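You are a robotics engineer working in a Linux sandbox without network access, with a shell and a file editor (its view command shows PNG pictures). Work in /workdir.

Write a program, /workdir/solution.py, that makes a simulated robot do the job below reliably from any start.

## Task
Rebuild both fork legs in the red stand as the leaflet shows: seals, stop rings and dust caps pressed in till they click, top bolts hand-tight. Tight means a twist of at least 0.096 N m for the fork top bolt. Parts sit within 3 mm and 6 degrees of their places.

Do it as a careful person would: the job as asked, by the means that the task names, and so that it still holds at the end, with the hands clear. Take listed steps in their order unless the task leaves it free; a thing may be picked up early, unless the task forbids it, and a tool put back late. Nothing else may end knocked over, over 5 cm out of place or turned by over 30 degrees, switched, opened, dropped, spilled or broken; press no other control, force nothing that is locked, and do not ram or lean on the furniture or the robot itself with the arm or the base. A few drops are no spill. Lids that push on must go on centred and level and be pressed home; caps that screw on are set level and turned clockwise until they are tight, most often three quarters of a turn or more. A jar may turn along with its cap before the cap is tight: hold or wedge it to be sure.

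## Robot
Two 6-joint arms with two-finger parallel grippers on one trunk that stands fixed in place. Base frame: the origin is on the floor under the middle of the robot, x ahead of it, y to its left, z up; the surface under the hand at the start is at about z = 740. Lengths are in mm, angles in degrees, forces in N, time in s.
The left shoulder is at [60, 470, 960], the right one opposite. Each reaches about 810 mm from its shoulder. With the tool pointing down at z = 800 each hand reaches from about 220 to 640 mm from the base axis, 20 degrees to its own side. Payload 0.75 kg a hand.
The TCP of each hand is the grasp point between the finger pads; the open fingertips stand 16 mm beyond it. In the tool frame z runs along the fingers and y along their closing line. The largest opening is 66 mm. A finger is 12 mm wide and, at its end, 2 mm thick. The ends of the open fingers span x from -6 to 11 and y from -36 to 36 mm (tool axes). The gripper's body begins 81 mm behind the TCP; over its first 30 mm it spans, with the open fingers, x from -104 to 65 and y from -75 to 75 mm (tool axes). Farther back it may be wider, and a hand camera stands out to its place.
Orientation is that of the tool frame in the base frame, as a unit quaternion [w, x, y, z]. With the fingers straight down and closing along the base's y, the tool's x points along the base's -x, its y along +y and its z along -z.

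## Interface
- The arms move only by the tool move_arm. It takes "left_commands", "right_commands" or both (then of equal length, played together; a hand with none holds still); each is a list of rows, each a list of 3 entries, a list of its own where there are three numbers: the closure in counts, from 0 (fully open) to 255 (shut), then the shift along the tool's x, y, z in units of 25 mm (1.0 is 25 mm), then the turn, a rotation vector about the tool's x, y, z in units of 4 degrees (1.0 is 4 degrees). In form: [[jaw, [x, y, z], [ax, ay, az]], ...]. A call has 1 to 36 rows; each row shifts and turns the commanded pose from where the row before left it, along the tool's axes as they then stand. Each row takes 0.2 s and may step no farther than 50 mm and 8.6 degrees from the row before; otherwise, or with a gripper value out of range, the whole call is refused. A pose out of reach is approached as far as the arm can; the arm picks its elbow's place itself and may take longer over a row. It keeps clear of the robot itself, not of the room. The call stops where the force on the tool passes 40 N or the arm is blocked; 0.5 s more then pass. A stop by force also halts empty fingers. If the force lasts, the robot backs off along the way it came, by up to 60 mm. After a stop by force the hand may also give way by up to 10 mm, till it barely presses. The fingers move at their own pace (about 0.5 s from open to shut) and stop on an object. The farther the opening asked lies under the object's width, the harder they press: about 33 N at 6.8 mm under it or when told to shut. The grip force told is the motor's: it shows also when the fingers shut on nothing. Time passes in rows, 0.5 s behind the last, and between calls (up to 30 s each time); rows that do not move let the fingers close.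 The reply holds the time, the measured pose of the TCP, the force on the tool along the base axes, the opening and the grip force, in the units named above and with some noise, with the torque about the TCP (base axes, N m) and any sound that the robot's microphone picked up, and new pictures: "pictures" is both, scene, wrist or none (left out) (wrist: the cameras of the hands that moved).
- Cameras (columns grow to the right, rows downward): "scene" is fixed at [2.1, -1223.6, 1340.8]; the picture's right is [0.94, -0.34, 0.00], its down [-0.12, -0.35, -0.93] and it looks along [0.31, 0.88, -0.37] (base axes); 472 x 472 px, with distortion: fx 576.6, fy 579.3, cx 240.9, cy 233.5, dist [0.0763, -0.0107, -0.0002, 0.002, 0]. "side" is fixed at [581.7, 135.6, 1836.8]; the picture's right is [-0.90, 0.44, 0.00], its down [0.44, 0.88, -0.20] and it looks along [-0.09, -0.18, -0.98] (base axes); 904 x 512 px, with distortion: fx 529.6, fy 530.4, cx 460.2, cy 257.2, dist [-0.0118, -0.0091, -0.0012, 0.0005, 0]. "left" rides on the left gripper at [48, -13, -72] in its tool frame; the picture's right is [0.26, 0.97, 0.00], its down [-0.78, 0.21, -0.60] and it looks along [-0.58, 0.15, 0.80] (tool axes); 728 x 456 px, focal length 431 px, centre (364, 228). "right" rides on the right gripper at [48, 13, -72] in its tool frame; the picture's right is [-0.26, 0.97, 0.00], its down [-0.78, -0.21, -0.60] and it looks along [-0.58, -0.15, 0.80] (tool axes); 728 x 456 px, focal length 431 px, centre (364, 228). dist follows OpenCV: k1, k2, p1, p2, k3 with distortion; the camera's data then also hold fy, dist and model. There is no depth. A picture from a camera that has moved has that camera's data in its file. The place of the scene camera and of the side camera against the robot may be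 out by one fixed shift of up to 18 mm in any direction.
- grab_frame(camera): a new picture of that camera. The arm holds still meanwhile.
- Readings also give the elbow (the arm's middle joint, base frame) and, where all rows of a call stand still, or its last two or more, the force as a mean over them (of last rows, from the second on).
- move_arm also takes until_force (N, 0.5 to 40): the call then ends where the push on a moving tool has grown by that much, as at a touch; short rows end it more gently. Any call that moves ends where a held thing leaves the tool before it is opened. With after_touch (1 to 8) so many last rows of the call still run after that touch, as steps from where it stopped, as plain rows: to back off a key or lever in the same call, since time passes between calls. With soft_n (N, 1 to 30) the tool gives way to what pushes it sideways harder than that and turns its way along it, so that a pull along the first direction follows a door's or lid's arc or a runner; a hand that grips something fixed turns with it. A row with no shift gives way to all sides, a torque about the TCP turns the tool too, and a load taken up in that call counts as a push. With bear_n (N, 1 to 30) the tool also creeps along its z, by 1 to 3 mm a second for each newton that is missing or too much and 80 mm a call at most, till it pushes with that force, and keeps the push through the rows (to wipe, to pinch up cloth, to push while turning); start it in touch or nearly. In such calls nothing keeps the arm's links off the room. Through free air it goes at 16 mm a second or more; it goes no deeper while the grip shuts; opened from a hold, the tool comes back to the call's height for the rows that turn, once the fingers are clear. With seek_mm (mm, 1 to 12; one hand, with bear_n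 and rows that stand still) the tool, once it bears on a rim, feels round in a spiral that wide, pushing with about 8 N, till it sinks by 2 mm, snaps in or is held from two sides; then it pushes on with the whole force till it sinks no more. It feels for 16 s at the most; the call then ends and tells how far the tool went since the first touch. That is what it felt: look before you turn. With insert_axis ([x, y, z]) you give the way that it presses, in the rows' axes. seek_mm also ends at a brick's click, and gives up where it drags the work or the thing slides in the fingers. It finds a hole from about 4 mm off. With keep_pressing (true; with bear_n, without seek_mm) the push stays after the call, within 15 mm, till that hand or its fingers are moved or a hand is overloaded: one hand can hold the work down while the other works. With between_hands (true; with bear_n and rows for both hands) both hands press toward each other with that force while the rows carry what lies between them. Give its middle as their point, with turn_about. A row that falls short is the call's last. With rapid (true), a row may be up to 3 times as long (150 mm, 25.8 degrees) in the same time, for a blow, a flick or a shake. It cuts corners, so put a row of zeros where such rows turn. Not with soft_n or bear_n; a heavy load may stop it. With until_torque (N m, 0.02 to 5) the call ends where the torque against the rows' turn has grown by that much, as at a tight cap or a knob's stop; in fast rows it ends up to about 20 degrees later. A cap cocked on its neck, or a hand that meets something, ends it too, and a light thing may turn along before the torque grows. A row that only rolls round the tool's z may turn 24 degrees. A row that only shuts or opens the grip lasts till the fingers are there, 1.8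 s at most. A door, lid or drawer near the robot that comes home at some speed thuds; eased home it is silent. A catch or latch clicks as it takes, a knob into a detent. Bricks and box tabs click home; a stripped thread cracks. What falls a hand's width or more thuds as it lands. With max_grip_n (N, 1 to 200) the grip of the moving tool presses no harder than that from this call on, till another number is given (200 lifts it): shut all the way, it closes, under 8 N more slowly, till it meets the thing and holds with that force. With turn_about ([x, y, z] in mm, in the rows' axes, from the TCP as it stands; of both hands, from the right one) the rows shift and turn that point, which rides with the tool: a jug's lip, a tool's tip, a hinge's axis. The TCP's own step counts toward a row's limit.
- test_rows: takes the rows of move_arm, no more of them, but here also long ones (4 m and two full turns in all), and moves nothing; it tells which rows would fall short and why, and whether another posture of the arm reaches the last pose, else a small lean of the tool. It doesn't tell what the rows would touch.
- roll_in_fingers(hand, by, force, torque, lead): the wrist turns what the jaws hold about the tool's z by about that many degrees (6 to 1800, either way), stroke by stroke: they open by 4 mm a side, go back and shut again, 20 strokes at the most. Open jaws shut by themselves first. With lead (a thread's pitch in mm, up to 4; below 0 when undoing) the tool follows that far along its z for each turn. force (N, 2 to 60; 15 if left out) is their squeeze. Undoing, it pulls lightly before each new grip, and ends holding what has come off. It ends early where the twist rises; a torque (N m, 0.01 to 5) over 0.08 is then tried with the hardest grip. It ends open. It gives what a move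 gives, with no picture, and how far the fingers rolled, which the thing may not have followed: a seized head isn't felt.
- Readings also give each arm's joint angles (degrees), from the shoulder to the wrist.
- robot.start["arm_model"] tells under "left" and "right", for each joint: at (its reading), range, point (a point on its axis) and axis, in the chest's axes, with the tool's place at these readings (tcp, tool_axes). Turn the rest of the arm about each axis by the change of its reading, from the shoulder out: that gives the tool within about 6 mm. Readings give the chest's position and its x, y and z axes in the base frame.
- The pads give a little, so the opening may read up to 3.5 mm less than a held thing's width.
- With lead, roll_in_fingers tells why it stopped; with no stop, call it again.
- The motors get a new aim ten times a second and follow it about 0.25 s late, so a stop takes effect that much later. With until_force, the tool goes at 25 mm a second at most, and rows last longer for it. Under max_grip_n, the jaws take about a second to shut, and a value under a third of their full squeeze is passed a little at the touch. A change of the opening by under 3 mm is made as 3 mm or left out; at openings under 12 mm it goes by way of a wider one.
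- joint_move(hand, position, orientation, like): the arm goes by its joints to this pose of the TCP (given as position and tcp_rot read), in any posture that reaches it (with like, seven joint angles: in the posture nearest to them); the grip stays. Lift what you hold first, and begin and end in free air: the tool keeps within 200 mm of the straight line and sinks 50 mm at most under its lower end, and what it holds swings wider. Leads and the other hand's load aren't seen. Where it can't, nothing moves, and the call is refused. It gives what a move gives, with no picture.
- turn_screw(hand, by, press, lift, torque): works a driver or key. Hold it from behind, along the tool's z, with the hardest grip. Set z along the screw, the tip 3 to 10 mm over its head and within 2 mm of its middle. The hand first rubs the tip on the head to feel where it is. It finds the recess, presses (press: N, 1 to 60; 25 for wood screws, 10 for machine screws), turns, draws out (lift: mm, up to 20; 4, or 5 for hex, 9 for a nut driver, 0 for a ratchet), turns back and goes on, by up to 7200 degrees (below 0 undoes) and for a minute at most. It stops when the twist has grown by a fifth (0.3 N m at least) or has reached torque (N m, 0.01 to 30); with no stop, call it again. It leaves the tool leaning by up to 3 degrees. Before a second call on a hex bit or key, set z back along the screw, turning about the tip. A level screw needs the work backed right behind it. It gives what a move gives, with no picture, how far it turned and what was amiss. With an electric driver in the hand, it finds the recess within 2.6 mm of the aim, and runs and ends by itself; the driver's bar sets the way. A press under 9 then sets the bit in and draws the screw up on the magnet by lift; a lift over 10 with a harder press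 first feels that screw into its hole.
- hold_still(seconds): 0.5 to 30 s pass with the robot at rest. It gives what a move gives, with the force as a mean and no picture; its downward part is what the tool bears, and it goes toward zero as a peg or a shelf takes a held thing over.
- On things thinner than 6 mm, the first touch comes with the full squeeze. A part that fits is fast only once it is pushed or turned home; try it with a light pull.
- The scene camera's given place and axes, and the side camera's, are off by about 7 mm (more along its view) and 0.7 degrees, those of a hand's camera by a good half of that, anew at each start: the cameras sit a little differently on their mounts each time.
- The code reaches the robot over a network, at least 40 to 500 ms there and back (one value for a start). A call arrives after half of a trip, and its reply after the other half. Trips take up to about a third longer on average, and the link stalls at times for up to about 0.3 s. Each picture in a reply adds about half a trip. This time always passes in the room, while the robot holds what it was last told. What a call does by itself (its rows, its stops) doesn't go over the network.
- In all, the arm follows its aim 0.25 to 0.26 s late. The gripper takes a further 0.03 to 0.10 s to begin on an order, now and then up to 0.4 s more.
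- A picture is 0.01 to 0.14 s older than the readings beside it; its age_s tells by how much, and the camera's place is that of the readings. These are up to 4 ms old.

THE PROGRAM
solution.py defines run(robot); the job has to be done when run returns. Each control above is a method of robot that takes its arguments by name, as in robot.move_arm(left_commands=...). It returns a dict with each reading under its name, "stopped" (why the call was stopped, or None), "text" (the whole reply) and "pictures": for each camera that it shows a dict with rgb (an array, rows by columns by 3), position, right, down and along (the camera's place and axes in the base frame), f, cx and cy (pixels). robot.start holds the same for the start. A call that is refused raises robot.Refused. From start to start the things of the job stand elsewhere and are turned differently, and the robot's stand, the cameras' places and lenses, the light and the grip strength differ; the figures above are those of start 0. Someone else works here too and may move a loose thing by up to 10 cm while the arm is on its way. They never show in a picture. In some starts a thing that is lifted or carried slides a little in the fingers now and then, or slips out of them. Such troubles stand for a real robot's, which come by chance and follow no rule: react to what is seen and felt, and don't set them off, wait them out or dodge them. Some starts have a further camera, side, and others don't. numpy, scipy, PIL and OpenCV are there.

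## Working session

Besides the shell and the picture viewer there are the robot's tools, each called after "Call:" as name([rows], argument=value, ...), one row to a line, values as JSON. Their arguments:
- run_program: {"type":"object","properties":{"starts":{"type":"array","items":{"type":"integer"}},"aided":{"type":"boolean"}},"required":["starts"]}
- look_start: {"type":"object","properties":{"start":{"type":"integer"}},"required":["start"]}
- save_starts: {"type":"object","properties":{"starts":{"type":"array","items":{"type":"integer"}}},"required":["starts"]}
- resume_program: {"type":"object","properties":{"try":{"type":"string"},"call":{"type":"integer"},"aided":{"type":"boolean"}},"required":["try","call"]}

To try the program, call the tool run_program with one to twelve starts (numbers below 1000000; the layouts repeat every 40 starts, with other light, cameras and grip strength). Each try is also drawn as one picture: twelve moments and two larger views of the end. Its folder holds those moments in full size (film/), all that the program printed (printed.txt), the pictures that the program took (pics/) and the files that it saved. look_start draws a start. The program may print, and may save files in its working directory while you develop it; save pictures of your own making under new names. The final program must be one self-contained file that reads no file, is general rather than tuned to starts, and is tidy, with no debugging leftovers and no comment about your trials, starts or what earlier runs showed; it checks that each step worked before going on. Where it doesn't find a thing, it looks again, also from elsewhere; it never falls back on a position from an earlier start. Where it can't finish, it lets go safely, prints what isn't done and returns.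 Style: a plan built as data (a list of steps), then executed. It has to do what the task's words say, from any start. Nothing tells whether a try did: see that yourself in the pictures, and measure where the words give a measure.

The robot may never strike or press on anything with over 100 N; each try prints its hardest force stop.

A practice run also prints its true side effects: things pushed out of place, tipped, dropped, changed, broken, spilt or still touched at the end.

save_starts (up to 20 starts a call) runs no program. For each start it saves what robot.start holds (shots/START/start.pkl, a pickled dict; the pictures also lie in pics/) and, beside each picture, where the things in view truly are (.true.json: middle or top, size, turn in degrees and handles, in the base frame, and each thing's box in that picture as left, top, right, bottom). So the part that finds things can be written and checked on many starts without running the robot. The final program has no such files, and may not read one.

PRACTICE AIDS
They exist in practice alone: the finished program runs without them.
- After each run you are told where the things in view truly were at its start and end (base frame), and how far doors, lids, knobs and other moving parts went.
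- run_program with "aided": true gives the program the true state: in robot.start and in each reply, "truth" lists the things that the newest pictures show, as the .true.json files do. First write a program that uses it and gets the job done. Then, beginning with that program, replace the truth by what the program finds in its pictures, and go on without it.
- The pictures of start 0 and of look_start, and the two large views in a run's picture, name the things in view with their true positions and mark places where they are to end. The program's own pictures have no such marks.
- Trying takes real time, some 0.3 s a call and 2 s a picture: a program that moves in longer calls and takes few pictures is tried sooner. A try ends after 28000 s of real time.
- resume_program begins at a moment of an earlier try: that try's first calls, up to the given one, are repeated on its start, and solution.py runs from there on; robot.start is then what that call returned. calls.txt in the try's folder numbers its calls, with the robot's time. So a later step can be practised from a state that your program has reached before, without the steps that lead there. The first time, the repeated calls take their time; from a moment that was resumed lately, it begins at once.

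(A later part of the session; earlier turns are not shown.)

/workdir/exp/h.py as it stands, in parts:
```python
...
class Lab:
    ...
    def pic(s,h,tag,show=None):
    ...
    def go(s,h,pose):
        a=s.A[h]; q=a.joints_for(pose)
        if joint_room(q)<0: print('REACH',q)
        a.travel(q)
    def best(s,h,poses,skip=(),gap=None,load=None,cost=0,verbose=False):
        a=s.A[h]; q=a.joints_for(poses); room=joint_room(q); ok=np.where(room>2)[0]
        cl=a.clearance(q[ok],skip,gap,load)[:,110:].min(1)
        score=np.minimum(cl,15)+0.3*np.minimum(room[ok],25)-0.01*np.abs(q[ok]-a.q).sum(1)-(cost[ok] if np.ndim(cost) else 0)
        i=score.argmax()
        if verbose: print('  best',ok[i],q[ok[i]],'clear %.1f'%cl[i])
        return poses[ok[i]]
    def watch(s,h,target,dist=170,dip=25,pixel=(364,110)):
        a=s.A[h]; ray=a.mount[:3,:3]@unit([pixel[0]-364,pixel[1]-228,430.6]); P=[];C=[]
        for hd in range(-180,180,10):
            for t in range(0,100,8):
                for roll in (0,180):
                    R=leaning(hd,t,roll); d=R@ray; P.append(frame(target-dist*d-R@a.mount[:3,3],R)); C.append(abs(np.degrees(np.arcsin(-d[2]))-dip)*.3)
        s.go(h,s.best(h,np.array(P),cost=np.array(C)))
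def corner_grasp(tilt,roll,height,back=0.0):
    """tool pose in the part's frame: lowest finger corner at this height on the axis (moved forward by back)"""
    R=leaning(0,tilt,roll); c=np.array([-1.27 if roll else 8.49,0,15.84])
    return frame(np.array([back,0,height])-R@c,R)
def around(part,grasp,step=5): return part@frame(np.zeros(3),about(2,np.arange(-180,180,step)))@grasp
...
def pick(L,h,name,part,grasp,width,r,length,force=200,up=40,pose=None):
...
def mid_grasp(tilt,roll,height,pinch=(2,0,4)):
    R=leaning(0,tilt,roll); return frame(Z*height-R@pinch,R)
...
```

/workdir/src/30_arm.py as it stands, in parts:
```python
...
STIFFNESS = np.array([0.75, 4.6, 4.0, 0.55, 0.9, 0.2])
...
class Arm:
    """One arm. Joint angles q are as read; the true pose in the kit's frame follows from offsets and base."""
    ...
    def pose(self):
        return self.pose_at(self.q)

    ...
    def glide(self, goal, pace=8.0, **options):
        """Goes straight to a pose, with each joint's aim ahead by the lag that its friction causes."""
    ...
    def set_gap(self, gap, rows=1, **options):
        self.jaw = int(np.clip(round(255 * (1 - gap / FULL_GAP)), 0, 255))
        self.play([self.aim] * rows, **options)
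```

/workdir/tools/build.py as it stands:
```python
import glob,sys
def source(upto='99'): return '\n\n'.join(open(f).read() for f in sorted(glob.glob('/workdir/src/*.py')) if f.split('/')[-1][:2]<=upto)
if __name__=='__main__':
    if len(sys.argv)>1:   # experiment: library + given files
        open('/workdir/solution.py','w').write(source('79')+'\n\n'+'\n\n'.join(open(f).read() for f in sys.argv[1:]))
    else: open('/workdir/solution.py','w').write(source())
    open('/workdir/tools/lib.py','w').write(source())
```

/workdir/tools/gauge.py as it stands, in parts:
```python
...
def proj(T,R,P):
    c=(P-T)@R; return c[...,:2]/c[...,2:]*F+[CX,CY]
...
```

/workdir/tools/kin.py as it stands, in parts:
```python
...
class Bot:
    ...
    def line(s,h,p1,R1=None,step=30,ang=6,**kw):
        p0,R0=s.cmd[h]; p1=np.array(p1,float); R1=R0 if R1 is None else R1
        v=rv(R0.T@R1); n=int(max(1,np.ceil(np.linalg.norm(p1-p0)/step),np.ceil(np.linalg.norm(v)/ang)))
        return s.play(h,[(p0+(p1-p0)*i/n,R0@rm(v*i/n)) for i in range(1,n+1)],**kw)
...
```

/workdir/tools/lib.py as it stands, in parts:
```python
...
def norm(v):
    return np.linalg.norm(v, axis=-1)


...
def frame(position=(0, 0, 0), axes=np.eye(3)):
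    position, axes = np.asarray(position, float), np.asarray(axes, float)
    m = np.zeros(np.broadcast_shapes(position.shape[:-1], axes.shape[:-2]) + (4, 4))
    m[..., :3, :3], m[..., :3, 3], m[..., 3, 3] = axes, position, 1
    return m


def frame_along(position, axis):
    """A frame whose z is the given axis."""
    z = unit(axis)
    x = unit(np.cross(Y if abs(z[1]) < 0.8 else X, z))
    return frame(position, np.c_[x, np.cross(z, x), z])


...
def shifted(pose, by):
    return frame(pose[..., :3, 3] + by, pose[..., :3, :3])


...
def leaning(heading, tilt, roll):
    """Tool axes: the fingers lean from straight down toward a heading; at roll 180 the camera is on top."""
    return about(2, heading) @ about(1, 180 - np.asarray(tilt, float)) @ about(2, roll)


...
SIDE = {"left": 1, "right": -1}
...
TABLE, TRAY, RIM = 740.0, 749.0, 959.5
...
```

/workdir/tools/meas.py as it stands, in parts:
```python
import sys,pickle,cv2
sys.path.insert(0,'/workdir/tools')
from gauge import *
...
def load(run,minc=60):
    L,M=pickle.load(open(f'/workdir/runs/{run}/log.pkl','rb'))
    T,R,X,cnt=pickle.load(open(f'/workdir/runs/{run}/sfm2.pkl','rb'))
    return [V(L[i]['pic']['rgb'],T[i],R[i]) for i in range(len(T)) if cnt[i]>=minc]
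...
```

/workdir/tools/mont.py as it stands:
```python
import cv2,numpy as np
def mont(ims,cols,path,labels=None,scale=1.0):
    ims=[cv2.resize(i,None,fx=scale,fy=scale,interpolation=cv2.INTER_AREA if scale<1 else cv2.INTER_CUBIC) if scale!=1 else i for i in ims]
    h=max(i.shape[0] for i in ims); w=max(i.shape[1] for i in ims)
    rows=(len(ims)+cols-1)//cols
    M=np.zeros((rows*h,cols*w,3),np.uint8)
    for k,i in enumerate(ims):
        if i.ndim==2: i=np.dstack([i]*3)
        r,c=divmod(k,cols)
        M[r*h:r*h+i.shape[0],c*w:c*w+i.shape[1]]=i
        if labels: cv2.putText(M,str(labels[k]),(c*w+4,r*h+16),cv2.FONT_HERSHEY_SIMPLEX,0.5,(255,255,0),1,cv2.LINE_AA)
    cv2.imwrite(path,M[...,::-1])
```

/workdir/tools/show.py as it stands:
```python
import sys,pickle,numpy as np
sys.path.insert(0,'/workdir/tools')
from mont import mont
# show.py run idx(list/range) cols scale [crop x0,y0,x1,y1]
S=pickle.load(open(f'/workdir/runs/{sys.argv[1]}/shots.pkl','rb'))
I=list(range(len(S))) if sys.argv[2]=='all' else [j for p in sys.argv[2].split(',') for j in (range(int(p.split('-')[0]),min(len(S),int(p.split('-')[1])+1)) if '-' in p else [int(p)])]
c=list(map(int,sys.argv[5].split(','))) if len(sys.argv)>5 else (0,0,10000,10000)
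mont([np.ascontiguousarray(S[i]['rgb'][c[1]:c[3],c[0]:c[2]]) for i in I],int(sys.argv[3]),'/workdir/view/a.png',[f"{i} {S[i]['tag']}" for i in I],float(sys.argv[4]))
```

Call:
resume_program(try="012_start0", call=86, aided=true)

```text
start 0: the program ran to its end; ended at 427 s after 111 calls; force stops 0; side effects: fork tube is still touched; picture: runs/014_start0/film.png
truly, at the start (base frame, mm): backing washer middle [327.0, 135.0, 764.0], turned -90.0 degrees; chrome fork tube middle [564.0, 225.0, 768.0], turned 0.0 degrees; damper rod middle [394.0, 180.0, 761.0], turned 0.0 degrees; short fork spring middle [504.0, 200.0, 764.0], turned 0.0 degrees; spring spacer middle [312.0, 63.0, 762.0], turned -65.0 degrees; backing washer middle [327.0, -135.0, 764.0], turned -90.0 degrees; chrome fork tube middle [564.0, -225.0, 768.0], turned -180.0 degrees; damper rod middle [394.0, -180.0, 761.0], turned 180.0 degrees; short fork spring middle [504.0, -200.0, 764.0], turned 180.0 degrees; spring spacer middle [389.0, -430.0, 753.0], turned 122.0 degrees; fork oil seal middle [499.0, 313.0, 754.0], turned -107.0 degrees; wire stop ring middle [327.0, 270.0, 764.0], turned -90.0 degrees; fork dust cap middle [281.0, 209.0, 754.0], turned 61.0 degrees; fork top bolt middle [442.0, 270.0, 761.0], turned -159.0 degrees; fork oil seal middle [277.0, -294.0, 750.0], turned -59.0 degrees; wire stop ring middle [327.0, -270.0, 764.0], turned -90.0 degrees
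truly, at the end (base frame, mm): chrome fork tube middle [465.0, 59.0, 1094.0], turned 119.0 degrees; damper rod middle [393.0, 180.0, 761.0], turned 0.0 degrees; short fork spring middle [504.0, 200.0, 764.0], turned 0.0 degrees; spring spacer middle [312.0, 63.0, 762.0], turned -65.0 degrees; backing washer middle [327.0, -135.0, 764.0], turned -90.0 degrees; chrome fork tube middle [564.0, -225.0, 768.0], turned -180.0 degrees; damper rod middle [393.0, -180.0, 761.0], turned 180.0 degrees; short fork spring middle [504.0, -200.0, 764.0], turned -180.0 degrees; spring spacer middle [389.0, -430.0, 753.0], turned 122.0 degrees; fork oil seal middle [465.0, 60.0, 947.0], turned -112.0 degrees; wire stop ring middle [464.0, 60.0, 954.0], turned -61.0 degrees; fork dust cap middle [281.0, 209.0, 754.0], turned 61.0 degrees; fork top bolt middle [442.0, 270.0, 761.0], turned -159.0 degrees; fork oil seal middle [277.0, -294.0, 750.0], turned -59.0 degrees; wire stop ring middle [327.0, -270.0, 764.0], turned -90.0 degrees; fork dust cap middle [305.0, -439.0, 749.0], turned -173.0 degrees
  best 19 [ -35.22   25.7    69.77  -33.47   61.85 -117.5 ] clear 40.0
tip [465.77  60.29 961.76]
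  push 5 [ 0.07  0.07  0.92  0.12 -0.3   1.  ] [-4.9, 2.0, 1.5] [465.05  63.02 955.07]
  push 10 [-0.05  0.08  0.84  0.47 -0.29  0.99] [5.4, -4.2, 9.6] [465.09  63.07 954.86]
  push 14 [-0.06  0.04  0.9   0.53 -0.28  1.16] [14.2, -12.0, 15.9] [464.99  63.33 954.74]
  push 18 [-0.14 -0.08  0.96  0.97 -0.28  1.12] [13.6, -10.7, 21.4] [464.99  64.22 954.73]
   > 94 heard: snap
  push 22 [-0.15 -0.24  1.17  1.38 -0.3   1.  ] [16.6, -13.8, 25.8] [464.94  65.84 954.27]
  0 p1 out [('seal', [465.0, 60.0, 947.0], 0, -112.0)]
MARK p1 104
  best 13 [-13.48  28.87 123.54 -52.22  52.57 -33.51] clear 20.0
left ring glide miss [ 0.14 -0.29  0.76] settled True [ 0.7  -0.31  0.39]
  gap 35.7 9.4
  best 19 [ -35.03   27.16   76.78  -36.67   55.08 -111.46] clear 40.0
  5 left ring over [('seal', [465.0, 60.0, 947.0], 0, -112.0), ('ring', [464.0, 60.0, 977.0], 0, -61.0)]
MARK ring_over 123
  miss True [-0.21  0.36  0.14]
  6 left ring at [('seal', [465.0, 60.0, 947.0], 0, -112.0), ('ring', [464.0, 60.0, 964.0], 1, -61.0)]
  8 left ring free [('seal', [465.0, 60.0, 947.0], 0, -112.0), ('ring', [464.0, 60.0, 954.0], 0, -61.0)]
MARK ring 132
  best 20 [-53.3   33.15 102.89 -66.84  19.13 -90.3 ] clear 18.5
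driver glide miss [ 0.39 -0.37  1.92] settled True [ 0.51 -0.5  -0.44]
  gap 40.0 33.7
  best 19 [ -35.22   25.7    69.77  -33.47   61.85 -117.5 ] clear 40.0
tip [465.18  59.98 960.28]
  push 5 [ 0.12 -0.29  0.7  -0.51 -0.62  0.27] [13.9, -8.4, 13.0] [465.23  60.07 960.03]
  push 10 [ 0.11 -0.39  0.8  -0.24 -0.59  0.16] [11.9, -8.9, 15.3] [465.17  61.18 959.81]
  push 14 [ 0.22 -0.55  0.93  0.23 -0.2   0.21] [6.9, -5.0, 17.6] [464.89  64.21 959.35]
  push 18 [ 0.35 -0.76  1.19  0.7   0.12  0.55] [13.5, -6.0, 24.1] [464.61  67.66 958.49]
  push 22 [ 0.36 -0.85  1.23  1.19  0.3   0.72] [10.3, -5.5, 27.3] [464.91  69.62 958.06]
  push 26 [ 0.37 -0.99  1.4   1.95  0.59  0.71] [1.6, 1.5, 29.0] [464.66  72.89 956.68]
  13 p2 out [('seal', [465.0, 60.0, 947.0], 0, -112.0), ('ring', [464.0, 60.0, 954.0], 0, -61.0)]
MARK p2 169
  best 69 [-16.03  45.33  85.82 -53.14  38.44 121.66] clear 40.0
left tube glide miss [ 0.11 -0.74  2.99] settled True [-0.62  0.18 -0.22]
  gap 25.3 32.7
  best 20 [ -33.21   18.3    74.58  -46.94   54.92 -113.74] clear 40.0
  18 tube over [('tube', [465.0, 59.0, 1094.0], 6, 119.0), ('ring', [464.0, 60.0, 954.0], 0, -61.0)]
MARK tube_over 197
```

```bash
cd /workdir; python3 tools/show.py 014_start0 3,5,6,8,10,11,12,13,14-19 4 0.55
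```

```text
(no output)
```

View /workdir/view/a.png

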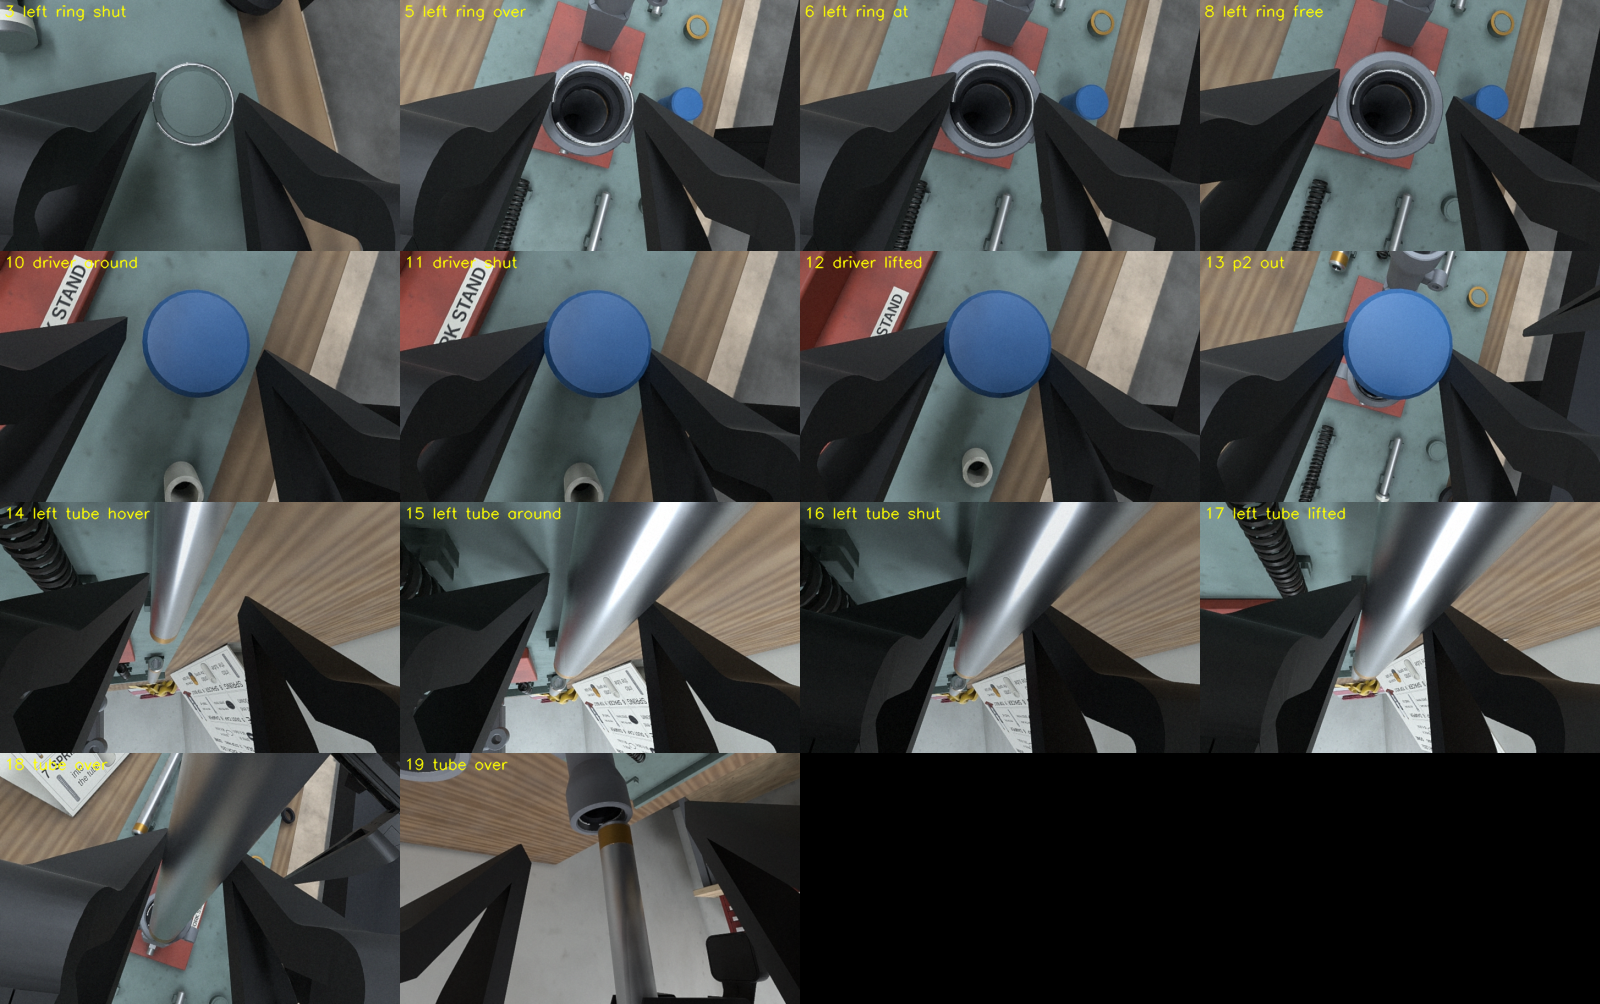

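```bash
cd /workdir
export OMP_NUM_THREADS=1; python3 tools/show.py 012_start0 5 1 3 250,0,550,330; cp view/a.png view/b.png;  python3 tools/show.py 014_start0 19 1 3 300,0,560,260; python3 -c "
import cv2,numpy as np
a=cv2.imread('view/a.png');b=cv2.imread('view/b.png');h=max(len(a),len(b));M=np.zeros((h,a.shape[1]+b.shape[1],3),np.uint8);M[:len(a),:a.shape[1]]=a;M[:len(b),a.shape[1]:]=b;cv2.imwrite('view/a.png',M[::-1,::-1])"
```

```text
(no output)
```

View /workdir/view/a.png

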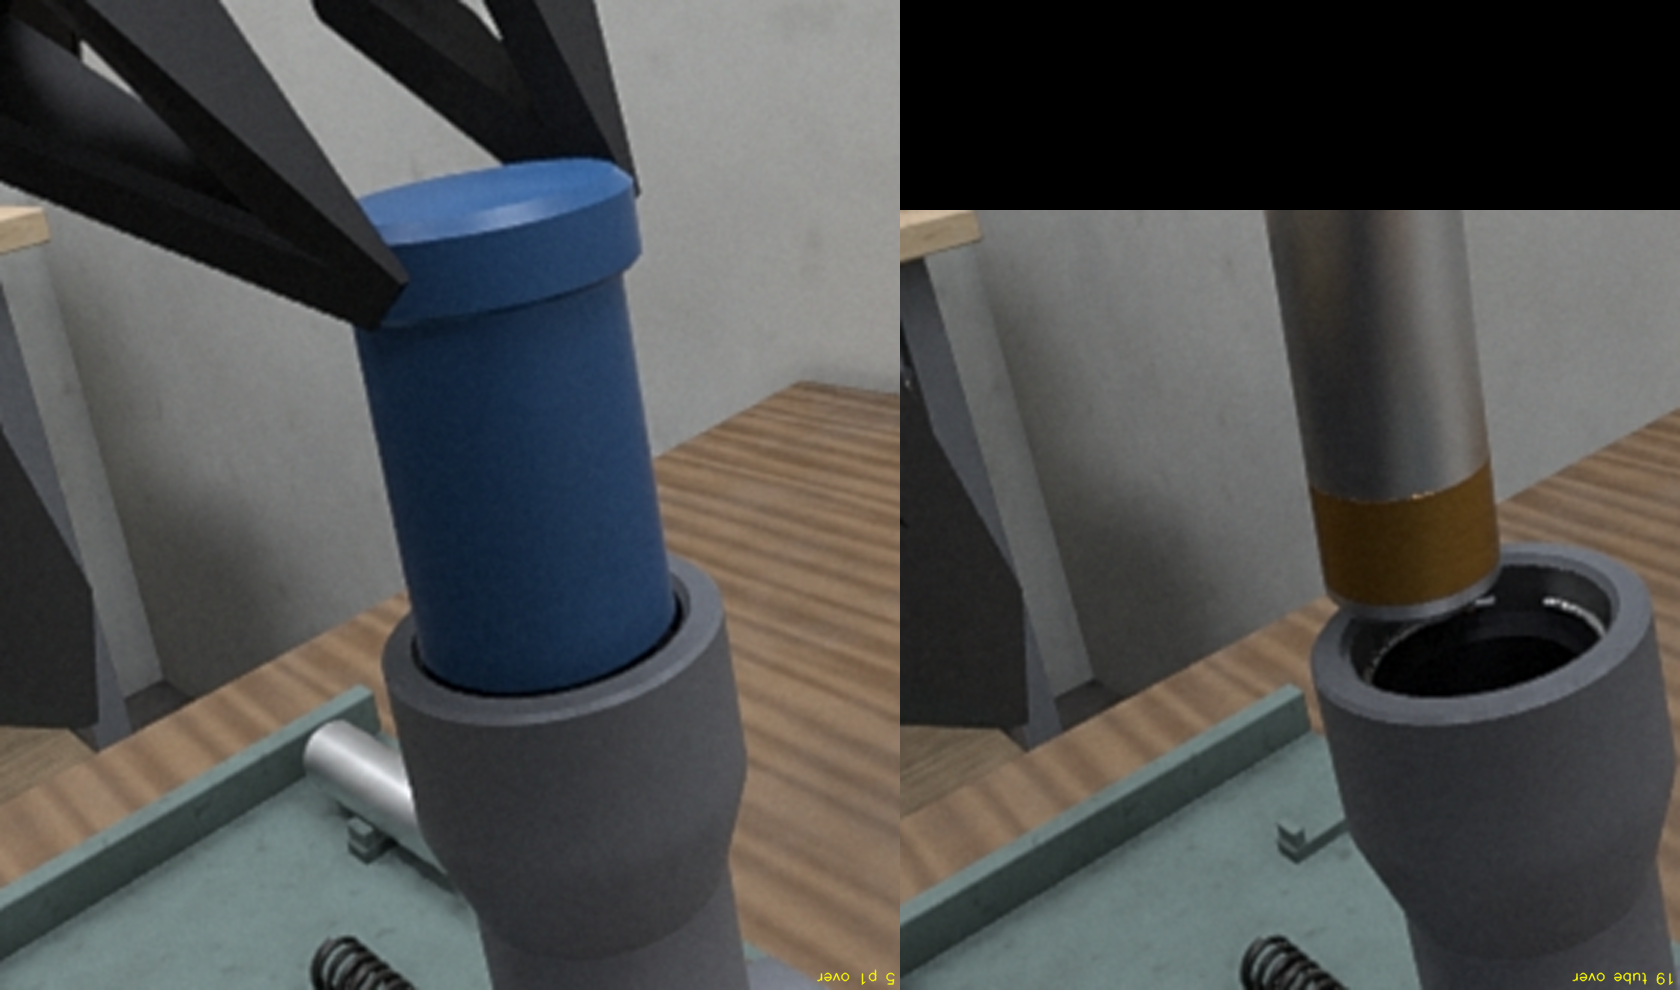

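```bash
cd /workdir && cat > exp/e6.py <<'E'
def run(robot):
    L=Lab(robot)
    jobs=[('left','left bolt',frame([442,270,761]),corner_grasp(42,180,4,1),22,13,25,200),
          ('left','left spacer',frame([312,63,762]),corner_grasp(42,180,3,1),20,10,26,200),
          ('left','left damper',frame_along([394,180,761],Y),mid_grasp(55,180,20,(2,0,9)),12,10,100,200),
          ('left','left spring',frame_along([504,200,764],Y),mid_grasp(55,180,20,(2,0,7)),19,10,120,200),
          ('right','right cap',frame([305,-439,749]),corner_grasp(42,180,-1,1),45,22,17,8)]
    for h,name,part,g,w,r,l,f in jobs:
        a=L.A[h]; o=a.other.hand
        if h=='right': L.go('left',frame([300,250,1080],leaning(0,10,0)))
        pick(L,h,name,part,g,w,r,l,f); back=a.pose
        spot=np.array([350,60*SIDE[h],1040.])
        T=L.best(h,around(frame(spot),g),cost=np.abs(np.arange(-180,180,5)+30*SIDE[h])*.3); L.go(h,T); L.mem[name]=L.mem['held']
        L.pic(h,name+' held',name.split()[1])
        for dip,dz in ((0,-l*.15),(35,0)):
            L.watch(o,spot+Z*dz,105+l*.4,dip,(400,130)); d=L.pic(o,name+' side',name.split()[1]); d['part']=a.pose@L.mem['held']; d['tool2']=a.pose; d['gap2']=a.gap
        L.go(o,frame([300,250*SIDE[o],1080],leaning(0,10,0)))
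        L.go(h,back); a.glide(shifted(a.pose,-Z*36)); a.set_gap(w+12,2); a.load=np.zeros((0,4)); a.glide(shifted(a.pose,Z*40),15)
    L.pic(h,'end')
E
python3 tools/build.py exp/h.py exp/e6.py
```

```text
(no output)
```

Call:
run_program(starts=[0], aided=true)

```text
start 0: the program crashed; ended at 369 s after 140 calls; force stops 5, the hardest at 40 N; side effects: fork wiper is still touched; picture: runs/015_start0/film.png
truly, at the start (base frame, mm): backing washer middle [327.0, 135.0, 764.0], turned -90.0 degrees; chrome fork tube middle [564.0, 225.0, 768.0], turned 0.0 degrees; damper rod middle [394.0, 180.0, 761.0], turned 0.0 degrees; short fork spring middle [504.0, 200.0, 764.0], turned 0.0 degrees; spring spacer middle [312.0, 63.0, 762.0], turned -65.0 degrees; backing washer middle [327.0, -135.0, 764.0], turned -90.0 degrees; chrome fork tube middle [564.0, -225.0, 768.0], turned -180.0 degrees; damper rod middle [394.0, -180.0, 761.0], turned 180.0 degrees; short fork spring middle [504.0, -200.0, 764.0], turned 180.0 degrees; spring spacer middle [389.0, -430.0, 753.0], turned 122.0 degrees; fork oil seal middle [499.0, 313.0, 754.0], turned -107.0 degrees; wire stop ring middle [327.0, 270.0, 764.0], turned -90.0 degrees; fork dust cap middle [281.0, 209.0, 754.0], turned 61.0 degrees; fork top bolt middle [442.0, 270.0, 761.0], turned -159.0 degrees; fork oil seal middle [277.0, -294.0, 750.0], turned -59.0 degrees; wire stop ring middle [327.0, -270.0, 764.0], turned -90.0 degrees
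truly, at the end (base frame, mm): backing washer middle [324.0, 135.0, 764.0], turned -90.0 degrees; chrome fork tube middle [560.0, 226.0, 768.0], turned 0.0 degrees; damper rod middle [399.0, 175.0, 765.0], turned 0.0 degrees; short fork spring middle [500.0, 198.0, 764.0], turned -180.0 degrees; spring spacer middle [310.0, 60.0, 762.0], turned -70.0 degrees; backing washer middle [325.0, -135.0, 764.0], turned -90.0 degrees; chrome fork tube middle [563.0, -224.0, 768.0], turned -180.0 degrees; damper rod middle [392.0, -180.0, 761.0], turned -180.0 degrees; short fork spring middle [502.0, -199.0, 764.0], turned -180.0 degrees; spring spacer middle [389.0, -430.0, 753.0], turned 122.0 degrees; fork oil seal middle [495.0, 314.0, 754.0], turned -107.0 degrees; wire stop ring middle [323.0, 270.0, 764.0], turned -90.0 degrees; fork dust cap middle [278.0, 209.0, 755.0], turned 61.0 degrees; fork top bolt middle [444.0, 271.0, 761.0], turned -171.0 degrees; fork oil seal middle [276.0, -294.0, 750.0], turned -60.0 degrees; wire stop ring middle [326.0, -270.0, 764.0], turned -90.0 degrees
ts limit at 40 N (the readings are from after the stop); the commanded pose is now the measured one
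   > 126 stops so far: 1, the hardest at 40 N
   > 127 stops so far: 1, the hardest at 40 N
   > 128 stops so far: 2, the hardest at 40 N | stopped in row 4 (right hand): the force on the tool passed its limit at 40 N (the readings are from after the stop); the commanded pose is now the measured one
   > 129 stops so far: 3, the hardest at 40 N | stopped in row 4 (right hand): the force on the tool passed its limit at 40 N (the readings are from after the stop); the commanded pose is now the measured one
   > 130 stops so far: 4, the hardest at 40 N | stopped in row 4 (right hand): the force on the tool passed its limit at 40 N (the readings are from after the stop); the commanded pose is now the measured one
right cap glide miss [1.12 1.03 5.72] settled False [ 2.01 -3.37  2.21]
   > 132 stops so far: 4, the hardest at 40 N
  gap 40.9 4.9
   > 134 stops so far: 4, the hardest at 40 N
   > 136 stops so far: 4, the hardest at 40 N
  32 right cap held [('cap', [278.0, 209.0, 755.0], 23, 61.0)]
   > 138 stops so far: 4, the hardest at 40 N
  33 right cap side [('cap', [278.0, 209.0, 755.0], 23, 61.0)]
   > 140 stops so far: 5, the hardest at 40 N | stopped in row 5 (left hand): the force on the tool passed its limit at 40 N (the readings are from after the stop) (hand on the other arm); the commanded pose is now the measured one
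Traceback (most recent call last):
  File "solution.py", line 548, in run
    L.watch(o,spot+Z*dz,105+l*.4,dip,(400,130)); d=L.pic(o,name+' side',name.split()[1]); d['part']=a.pose@L.mem['held']; d['tool2']=a.pose; d['gap2']=a.gap
    ~~~~~~~^^^^^^^^^^^^^^^^^^^^^^^^^^^^^^^^^^^^
  File "solution.py", line 493, in watch
    s.go(h,s.best(h,np.array(P),cost=np.array(C)))
    ~~~~^^^^^^^^^^^^^^^^^^^^^^^^^^^^^^^^^^^^^^^^^^
  File "solution.py", line 479, in go
    a.travel(q)
    ~~~~~~~~^^^
  File "solution.py", line 394, in travel
    raise Trouble("the %s arm was stopped: %s" % (self.hand, stopped))
<run_path>.Trouble: the left arm was stopped: stopped in row 5 (left hand): the force on the tool passed its limit at 40 N (the readings are from after the stop) (hand on the other arm); the commanded pose is now the measured one
```

```bash
cd /workdir; grep -v '   >' runs/015_start0/printed.txt | cut -c1-150 | grep -v side | head -32; grep -E '^12[2-6]' runs/015_start0/log.txt | cut -c1-200; python3 - <<'E'
import pickle
S=pickle.load(open('/workdir/runs/015_start0/shots.pkl','rb'))
for i,s in enumerate(S):
    T=s['truth']['things'] if isinstance(s['truth'],dict) else s['truth']
    if 'held' in s['tag'] or 'hover' in s['tag']: print(i,s['tag'],[t['centre'] for t in T if 'washer' in t['name'] or 'tube' in t['name']])
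E
python3 tools/show.py 015_start0 4,5,6,11,12,13,18,19,20,25,26,27,29,32,33 3 0.7
```

```text
  best 14 [ -9.09  40.15  98.19 -47.09  62.8  -45.85] clear 22.9
left bolt glide miss [ 2.04 -0.07  4.64] settled True [-0.16 -0.48 -0.66]
  gap 18.4 33.0
  4 left bolt held [('bolt', [354.0, 61.0, 1036.0], 1, -91.0)]
  best 15 [-43.08  35.28 109.07 -72.17  38.97 -54.78] clear 19.0
left spacer glide miss [0.63 0.21 2.04] settled True [-0.22 -0.32  0.37]
  gap 18.8 32.5
  11 left spacer held [('spacer', [352.0, 61.0, 1032.0], 1, 10.0)]
  best 1 [-23.72  32.77 112.6  -58.33  40.94 115.38] clear 40.0
left damper glide miss [ 0.22 -0.85  1.73] settled True [-0.65  0.27 -0.09]
  gap 22.6 33.1
  18 left damper held [('rod', [358.0, 58.0, 1031.0], 2, 154.0)]
  best 71 [-17.5   40.81  94.57 -51.63  42.35 115.74] clear 38.3
left spring glide miss [ 1.25 -0.47  2.58] settled False [-0.12 -0.68  0.81]
  gap 17.6 33.3
  25 left spring held [('spring', [352.0, 61.0, 1042.0], 1, 147.0), ('spacer', [310.0, 60.0, 762.0], 0, -70.0)]
  best 1 [  5.92  38.08 108.94   1.76  76.92  -0.92] clear 20.0
right cap glide miss [1.12 1.03 5.72] settled False [ 2.01 -3.37  2.21]
  gap 40.9 4.9
  32 right cap held [('cap', [278.0, 209.0, 755.0], 23, 61.0)]
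Traceback (most recent call last):
  File "solution.py", line 548, in run
  File "solution.py", line 493, in watch
    s.go(h,s.best(h,np.array(P),cost=np.array(C)))
    ~~~~^^^^^^^^^^^^^^^^^^^^^^^^^^^^^^^^^^^^^^^^^^
  File "solution.py", line 479, in go
    a.travel(q)
122 move_arm {'right_commands': 6} 327.6 [([316.1, -436.6, 769.5], [-8.4, -3.1, 16.3], [0.61, -0.18, -0.02], 60.8, 0.0)] None []
123 move_arm {'right_commands': 10} 330.6 [([316.2, -436.8, 769.3], [-3.6, -3.6, 14.1], [0.66, -0.3, 0.11], 60.8, 0.1)] None []
124 move_arm {'right_commands': 10} 333.5 [([316.4, -437.1, 768.9], [2.2, -3.0, 20.2], [1.04, -0.15, 0.13], 60.6, 0.1)] None []
125 move_arm {'right_commands': 10} 335.1 [([316.5, -437.1, 768.6], [7.3, 0.2, 1.0], [0.36, -0.13, -0.08], 60.8, 0.1)] stopped in row 4 (right hand): the force on the tool passed its limit at 40 N (th
126 move_arm {'right_commands': 10} 338.1 [([316.9, -441.1, 766.3], [3.5, -0.9, 26.9], [1.3, -0.18, 0.08], 60.8, 0.1)] None ['stops so far: 1, the hardest at 40 N']
0 left bolt hover [[327.0, 135.0, 764.0], [564.0, 225.0, 768.0], [327.0, -135.0, 764.0], [564.0, -225.0, 768.0]]
4 left bolt held [[327.0, 135.0, 764.0], [564.0, 225.0, 768.0], [327.0, -135.0, 764.0], [564.0, -225.0, 768.0]]
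7 left spacer hover [[327.0, 135.0, 764.0], [564.0, 225.0, 768.0], [327.0, -135.0, 764.0], [564.0, -225.0, 768.0]]
11 left spacer held [[327.0, 135.0, 764.0], [564.0, 225.0, 768.0], [327.0, -135.0, 764.0], [564.0, -225.0, 768.0]]
14 left damper hover [[327.0, 135.0, 764.0], [564.0, 225.0, 768.0], [327.0, -135.0, 764.0], [564.0, -225.0, 768.0]]
18 left damper held [[324.0, 135.0, 764.0], [560.0, 226.0, 768.0], [325.0, -135.0, 764.0], [563.0, -224.0, 768.0]]
21 left spring hover [[324.0, 135.0, 764.0], [560.0, 226.0, 768.0], [325.0, -135.0, 764.0], [563.0, -224.0, 768.0]]
25 left spring held [[324.0, 135.0, 764.0], [560.0, 226.0, 768.0], [325.0, -135.0, 764.0], [563.0, -224.0, 768.0]]
28 right cap hover [[324.0, 135.0, 764.0], [560.0, 226.0, 768.0], [325.0, -135.0, 764.0], [563.0, -224.0, 768.0]]
32 right cap held [[324.0, 135.0, 764.0], [560.0, 226.0, 768.0], [325.0, -135.0, 764.0], [563.0, -224.0, 768.0]]
```

View /workdir/view/a.png

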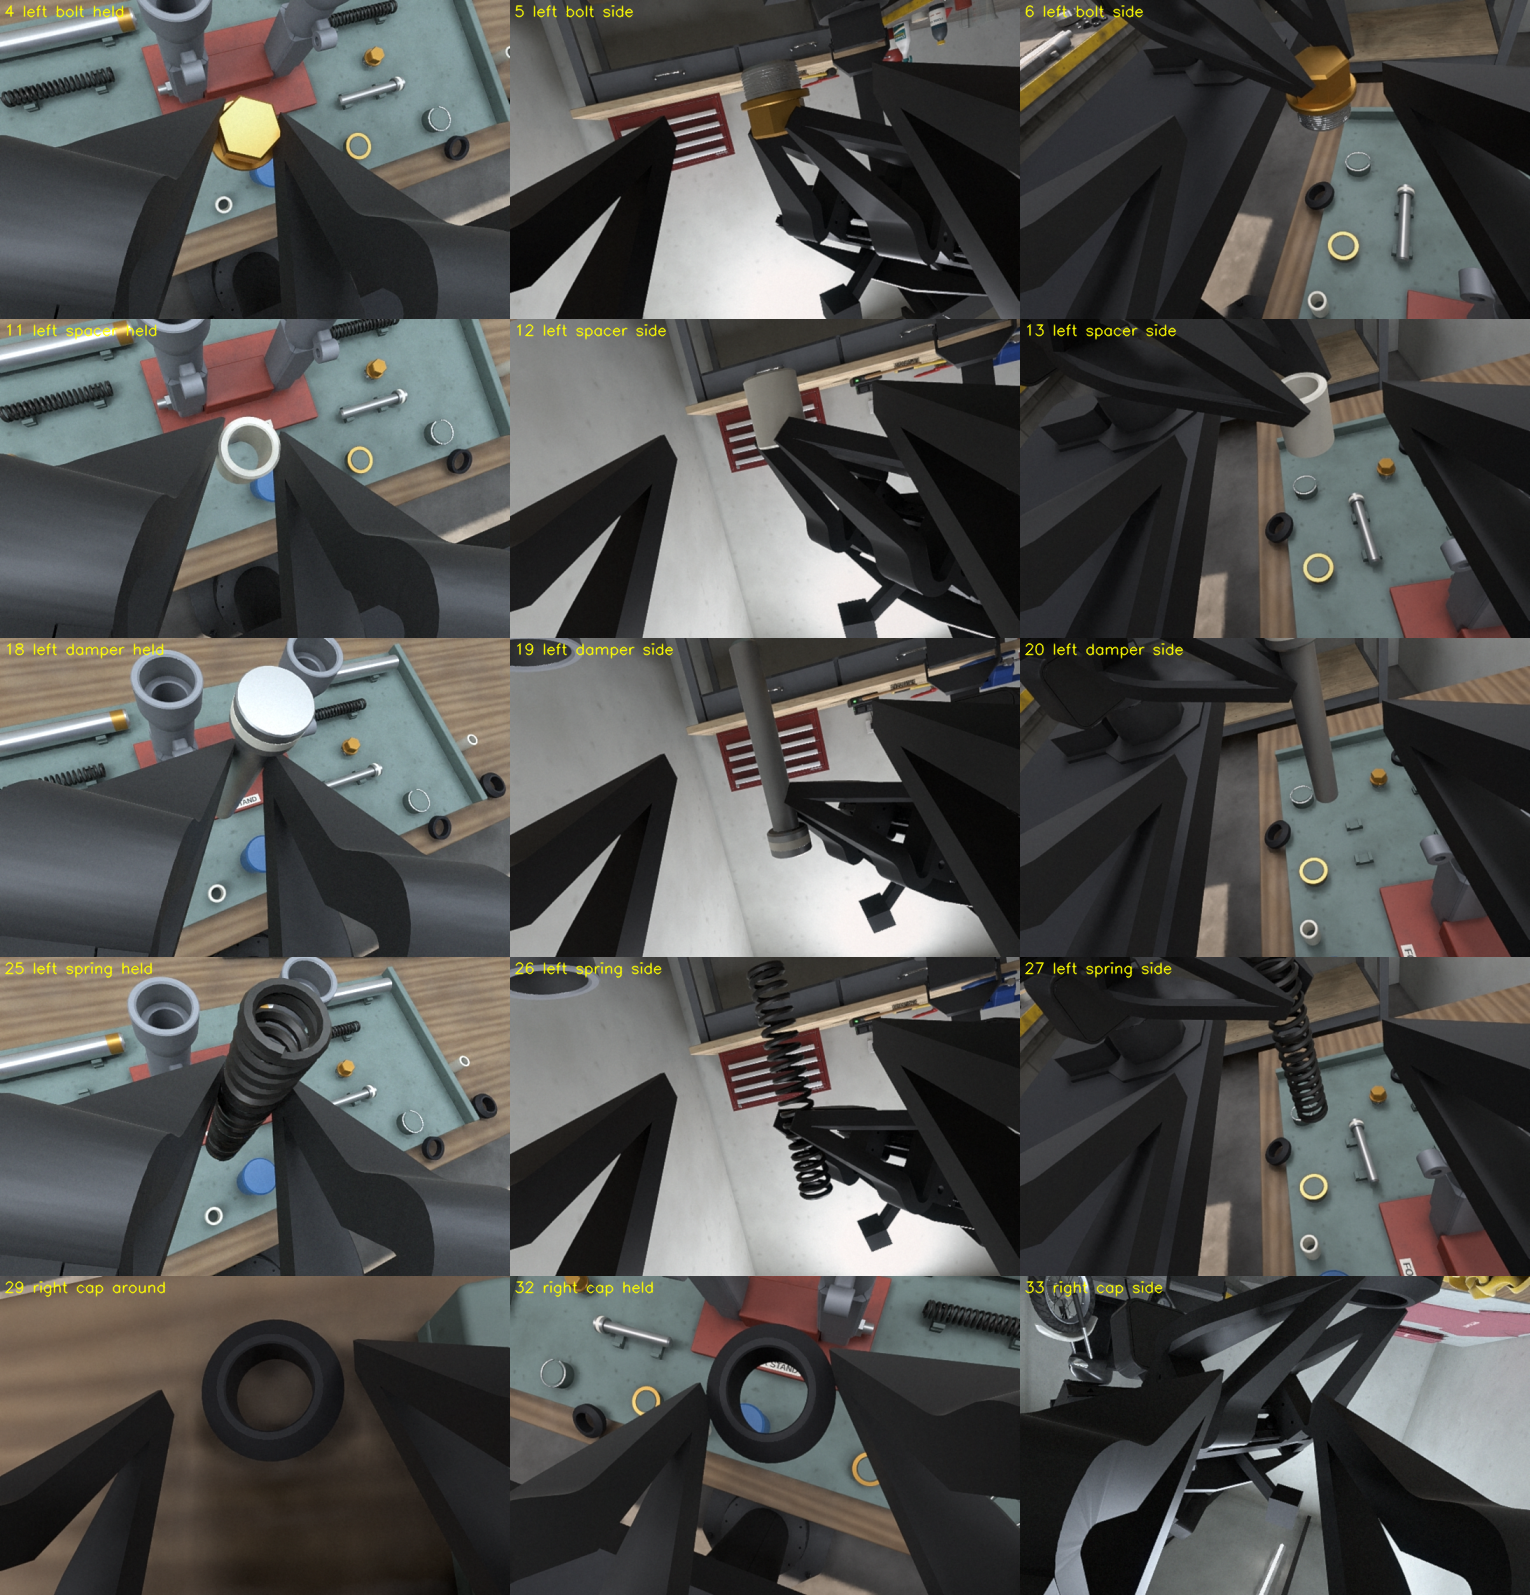

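```bash
cd /workdir
export OMP_NUM_THREADS=1; cat > tools/ortho.py <<'E'
import sys; sys.path.insert(0,'/workdir/tools')
from meas import *
def ortho(v,o,ex,ey,w,h,res):
    u,t=np.meshgrid(np.arange(0,w,res),np.arange(0,h,res)); P=np.array(o,float)+u[...,None]*np.array(ex)+t[...,None]*np.array(ey)
    uv=proj(v.T-[0,0,1.1],v.R,P.reshape(-1,3)).reshape(u.shape+(2,)).astype(np.float32); im=cv2.remap(v.rgb,uv[...,0],uv[...,1],cv2.INTER_CUBIC)
    im[((P-v.T)@v.R[:,2])<10]=0
    return im
def best(V,p,n,dirn=None):
    sc=[]
    for v in V:
        uv=proj(v.T,v.R,np.array([p],float))[0]; d=np.array(p)-v.T
        ok=d@v.R[:,2]>0 and 60<uv[0]<670 and 20<uv[1]<(150 if not 250<uv[0]<480 else 400)
        sc.append(np.linalg.norm(d)*(1 if dirn is None else 1/max(.05,-(d@dirn)/np.linalg.norm(d))**2) if ok else 1e9)
    return [V[i] for i in np.argsort(sc)[:n] if sc[i]<1e9]
def grid(im,o1,o2,res,s1=1,s2=1,step=10):
    for k in range(0,int(im.shape[1]*res),step): cv2.line(im,(int(k/res),0),(int(k/res),6),(255,255,0)); k%(2*step) or cv2.putText(im,str(o1+s1*k),(int(k/res)-10,18),0,.35,(255,255,0))
    for k in range(0,int(im.shape[0]*res),step): cv2.line(im,(0,int(k/res)),(6,int(k/res)),(255,255,0)); cv2.putText(im,str(o2+s2*k),(8,int(k/res)+4),0,.35,(255,255,0))
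    return im
E
timeout 100 python3 - <<'E'
import sys; sys.path.insert(0,'/workdir/tools')
from ortho import *
V=load('004_start0'); ims=[]
for p,x0,y0,w,h in (((394,180,757),370,110,140,50),((504,200,757),480,130,140,50),((564,150,757),540,85,140,50),((564,300,757),540,240,140,50)):
    for v in best(V,p,2,np.array([0,0,1.])): ims.append(grid(ortho(v,(x0,y0,757),(0,1,0),(1,0,0),w,h,.2),y0,x0,.2)); print(v.T)
for p,y in (((330,378,760),376),((560,378,760),376)):
    for v in best(V,p,2,np.array([0,-1,0.])): ims.append(grid(ortho(v,(p[0]-70,y,785),(1,0,0),(0,0,-1),140,50,.2),p[0]-70,785,.2,1,-1)); print(v.T)
mont(ims,2,'view/a.png')
E
```

```text
[334.97 179.66 995.95]
[382.55 279.03 947.76]
[ 407.67  278.53 1033.11]
[382.55 279.03 947.76]
[ 445.8   108.9  1090.68]
[ 442.62  109.96 1135.86]
[382.55 279.03 947.76]
[ 276.13  177.72 1106.47]
[ 305.37 -209.51 1047.87]
[ 377.6  -209.96 1131.74]
[ 309.89 -205.5   976.23]
[ 439.02  -99.62 1087.36]
```

View /workdir/view/a.png

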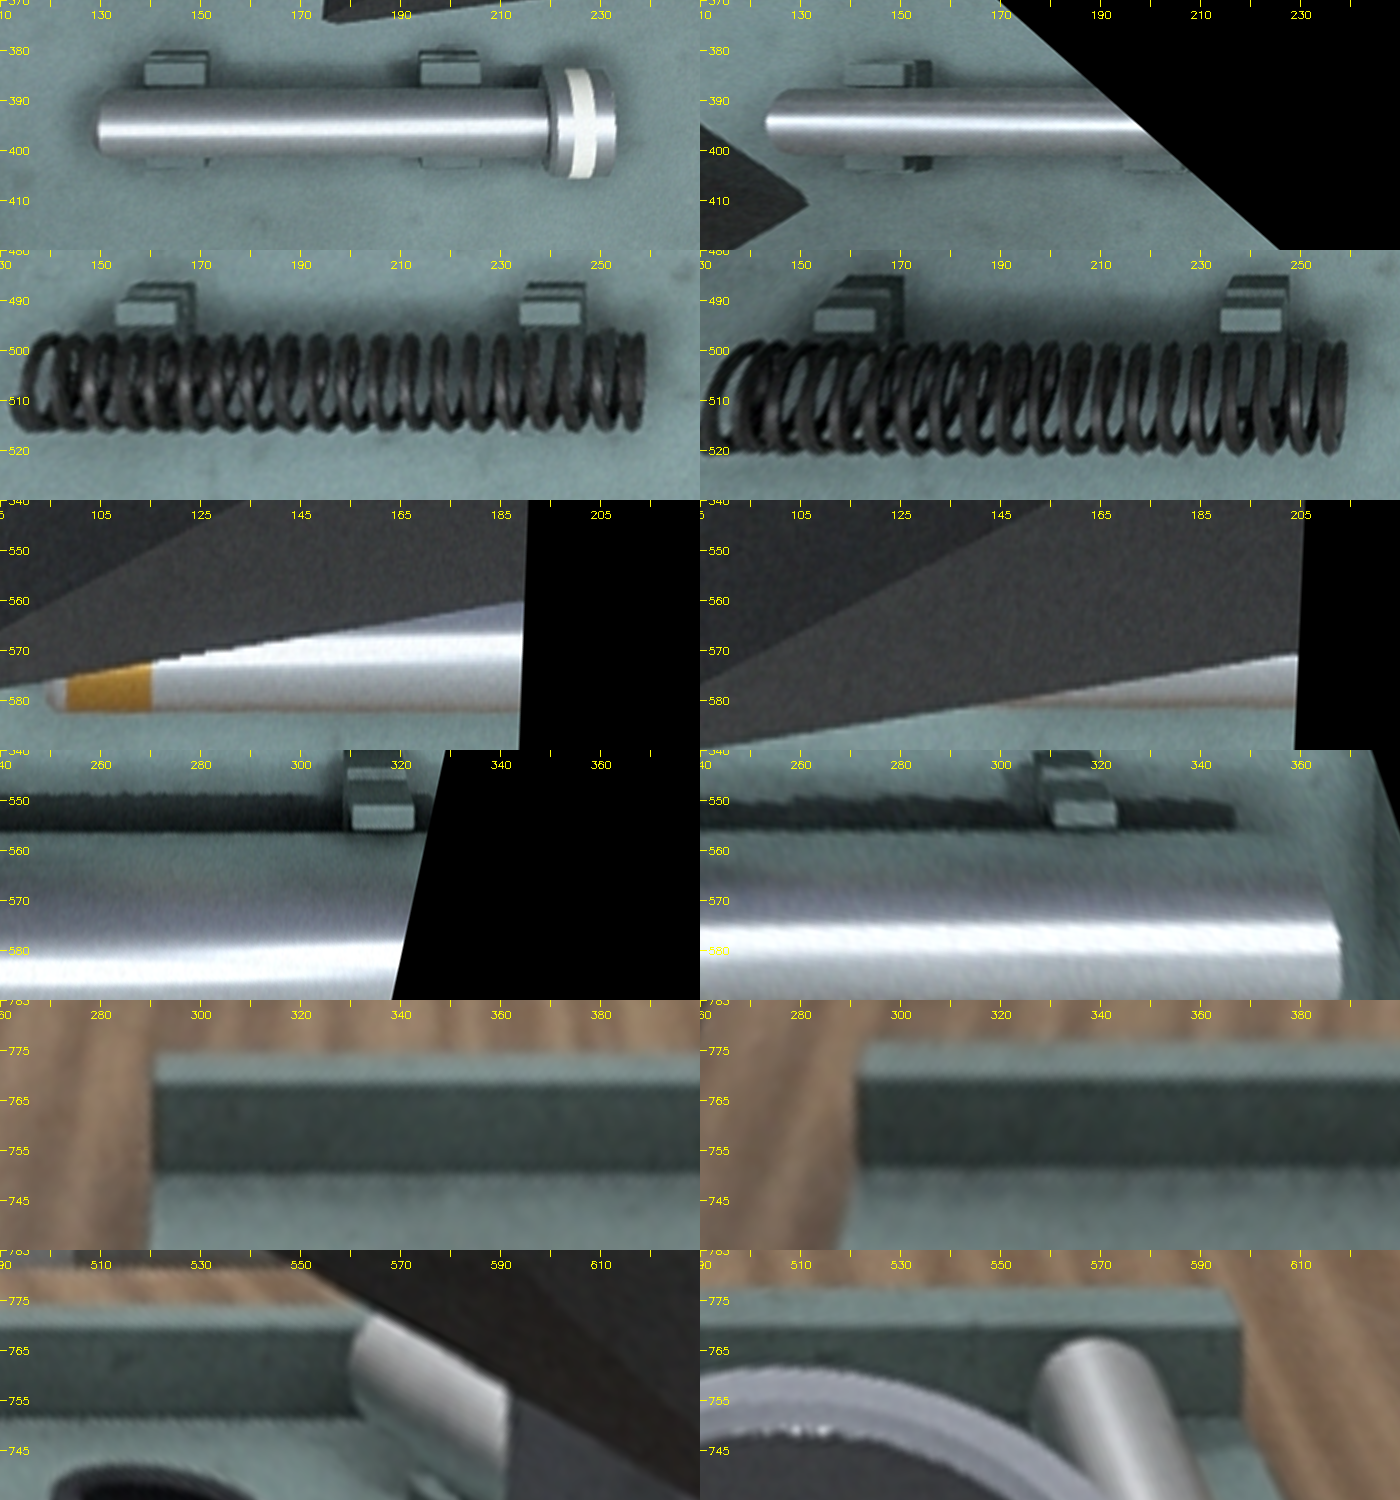

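```bash
cd /workdir
export OMP_NUM_THREADS=1; timeout 100 python3 - <<'E'
import sys,cv2; sys.path.insert(0,'/workdir/tools')
from mont import mont
I=list(range(1,40,2))
mont([cv2.imread(f'shots/{s}/pics/000_{"left" if s%4==1 else "right"}.png')[...,::-1] for s in I],4,'view/a.png',I,0.5)
E
```

```text
(no output)
```

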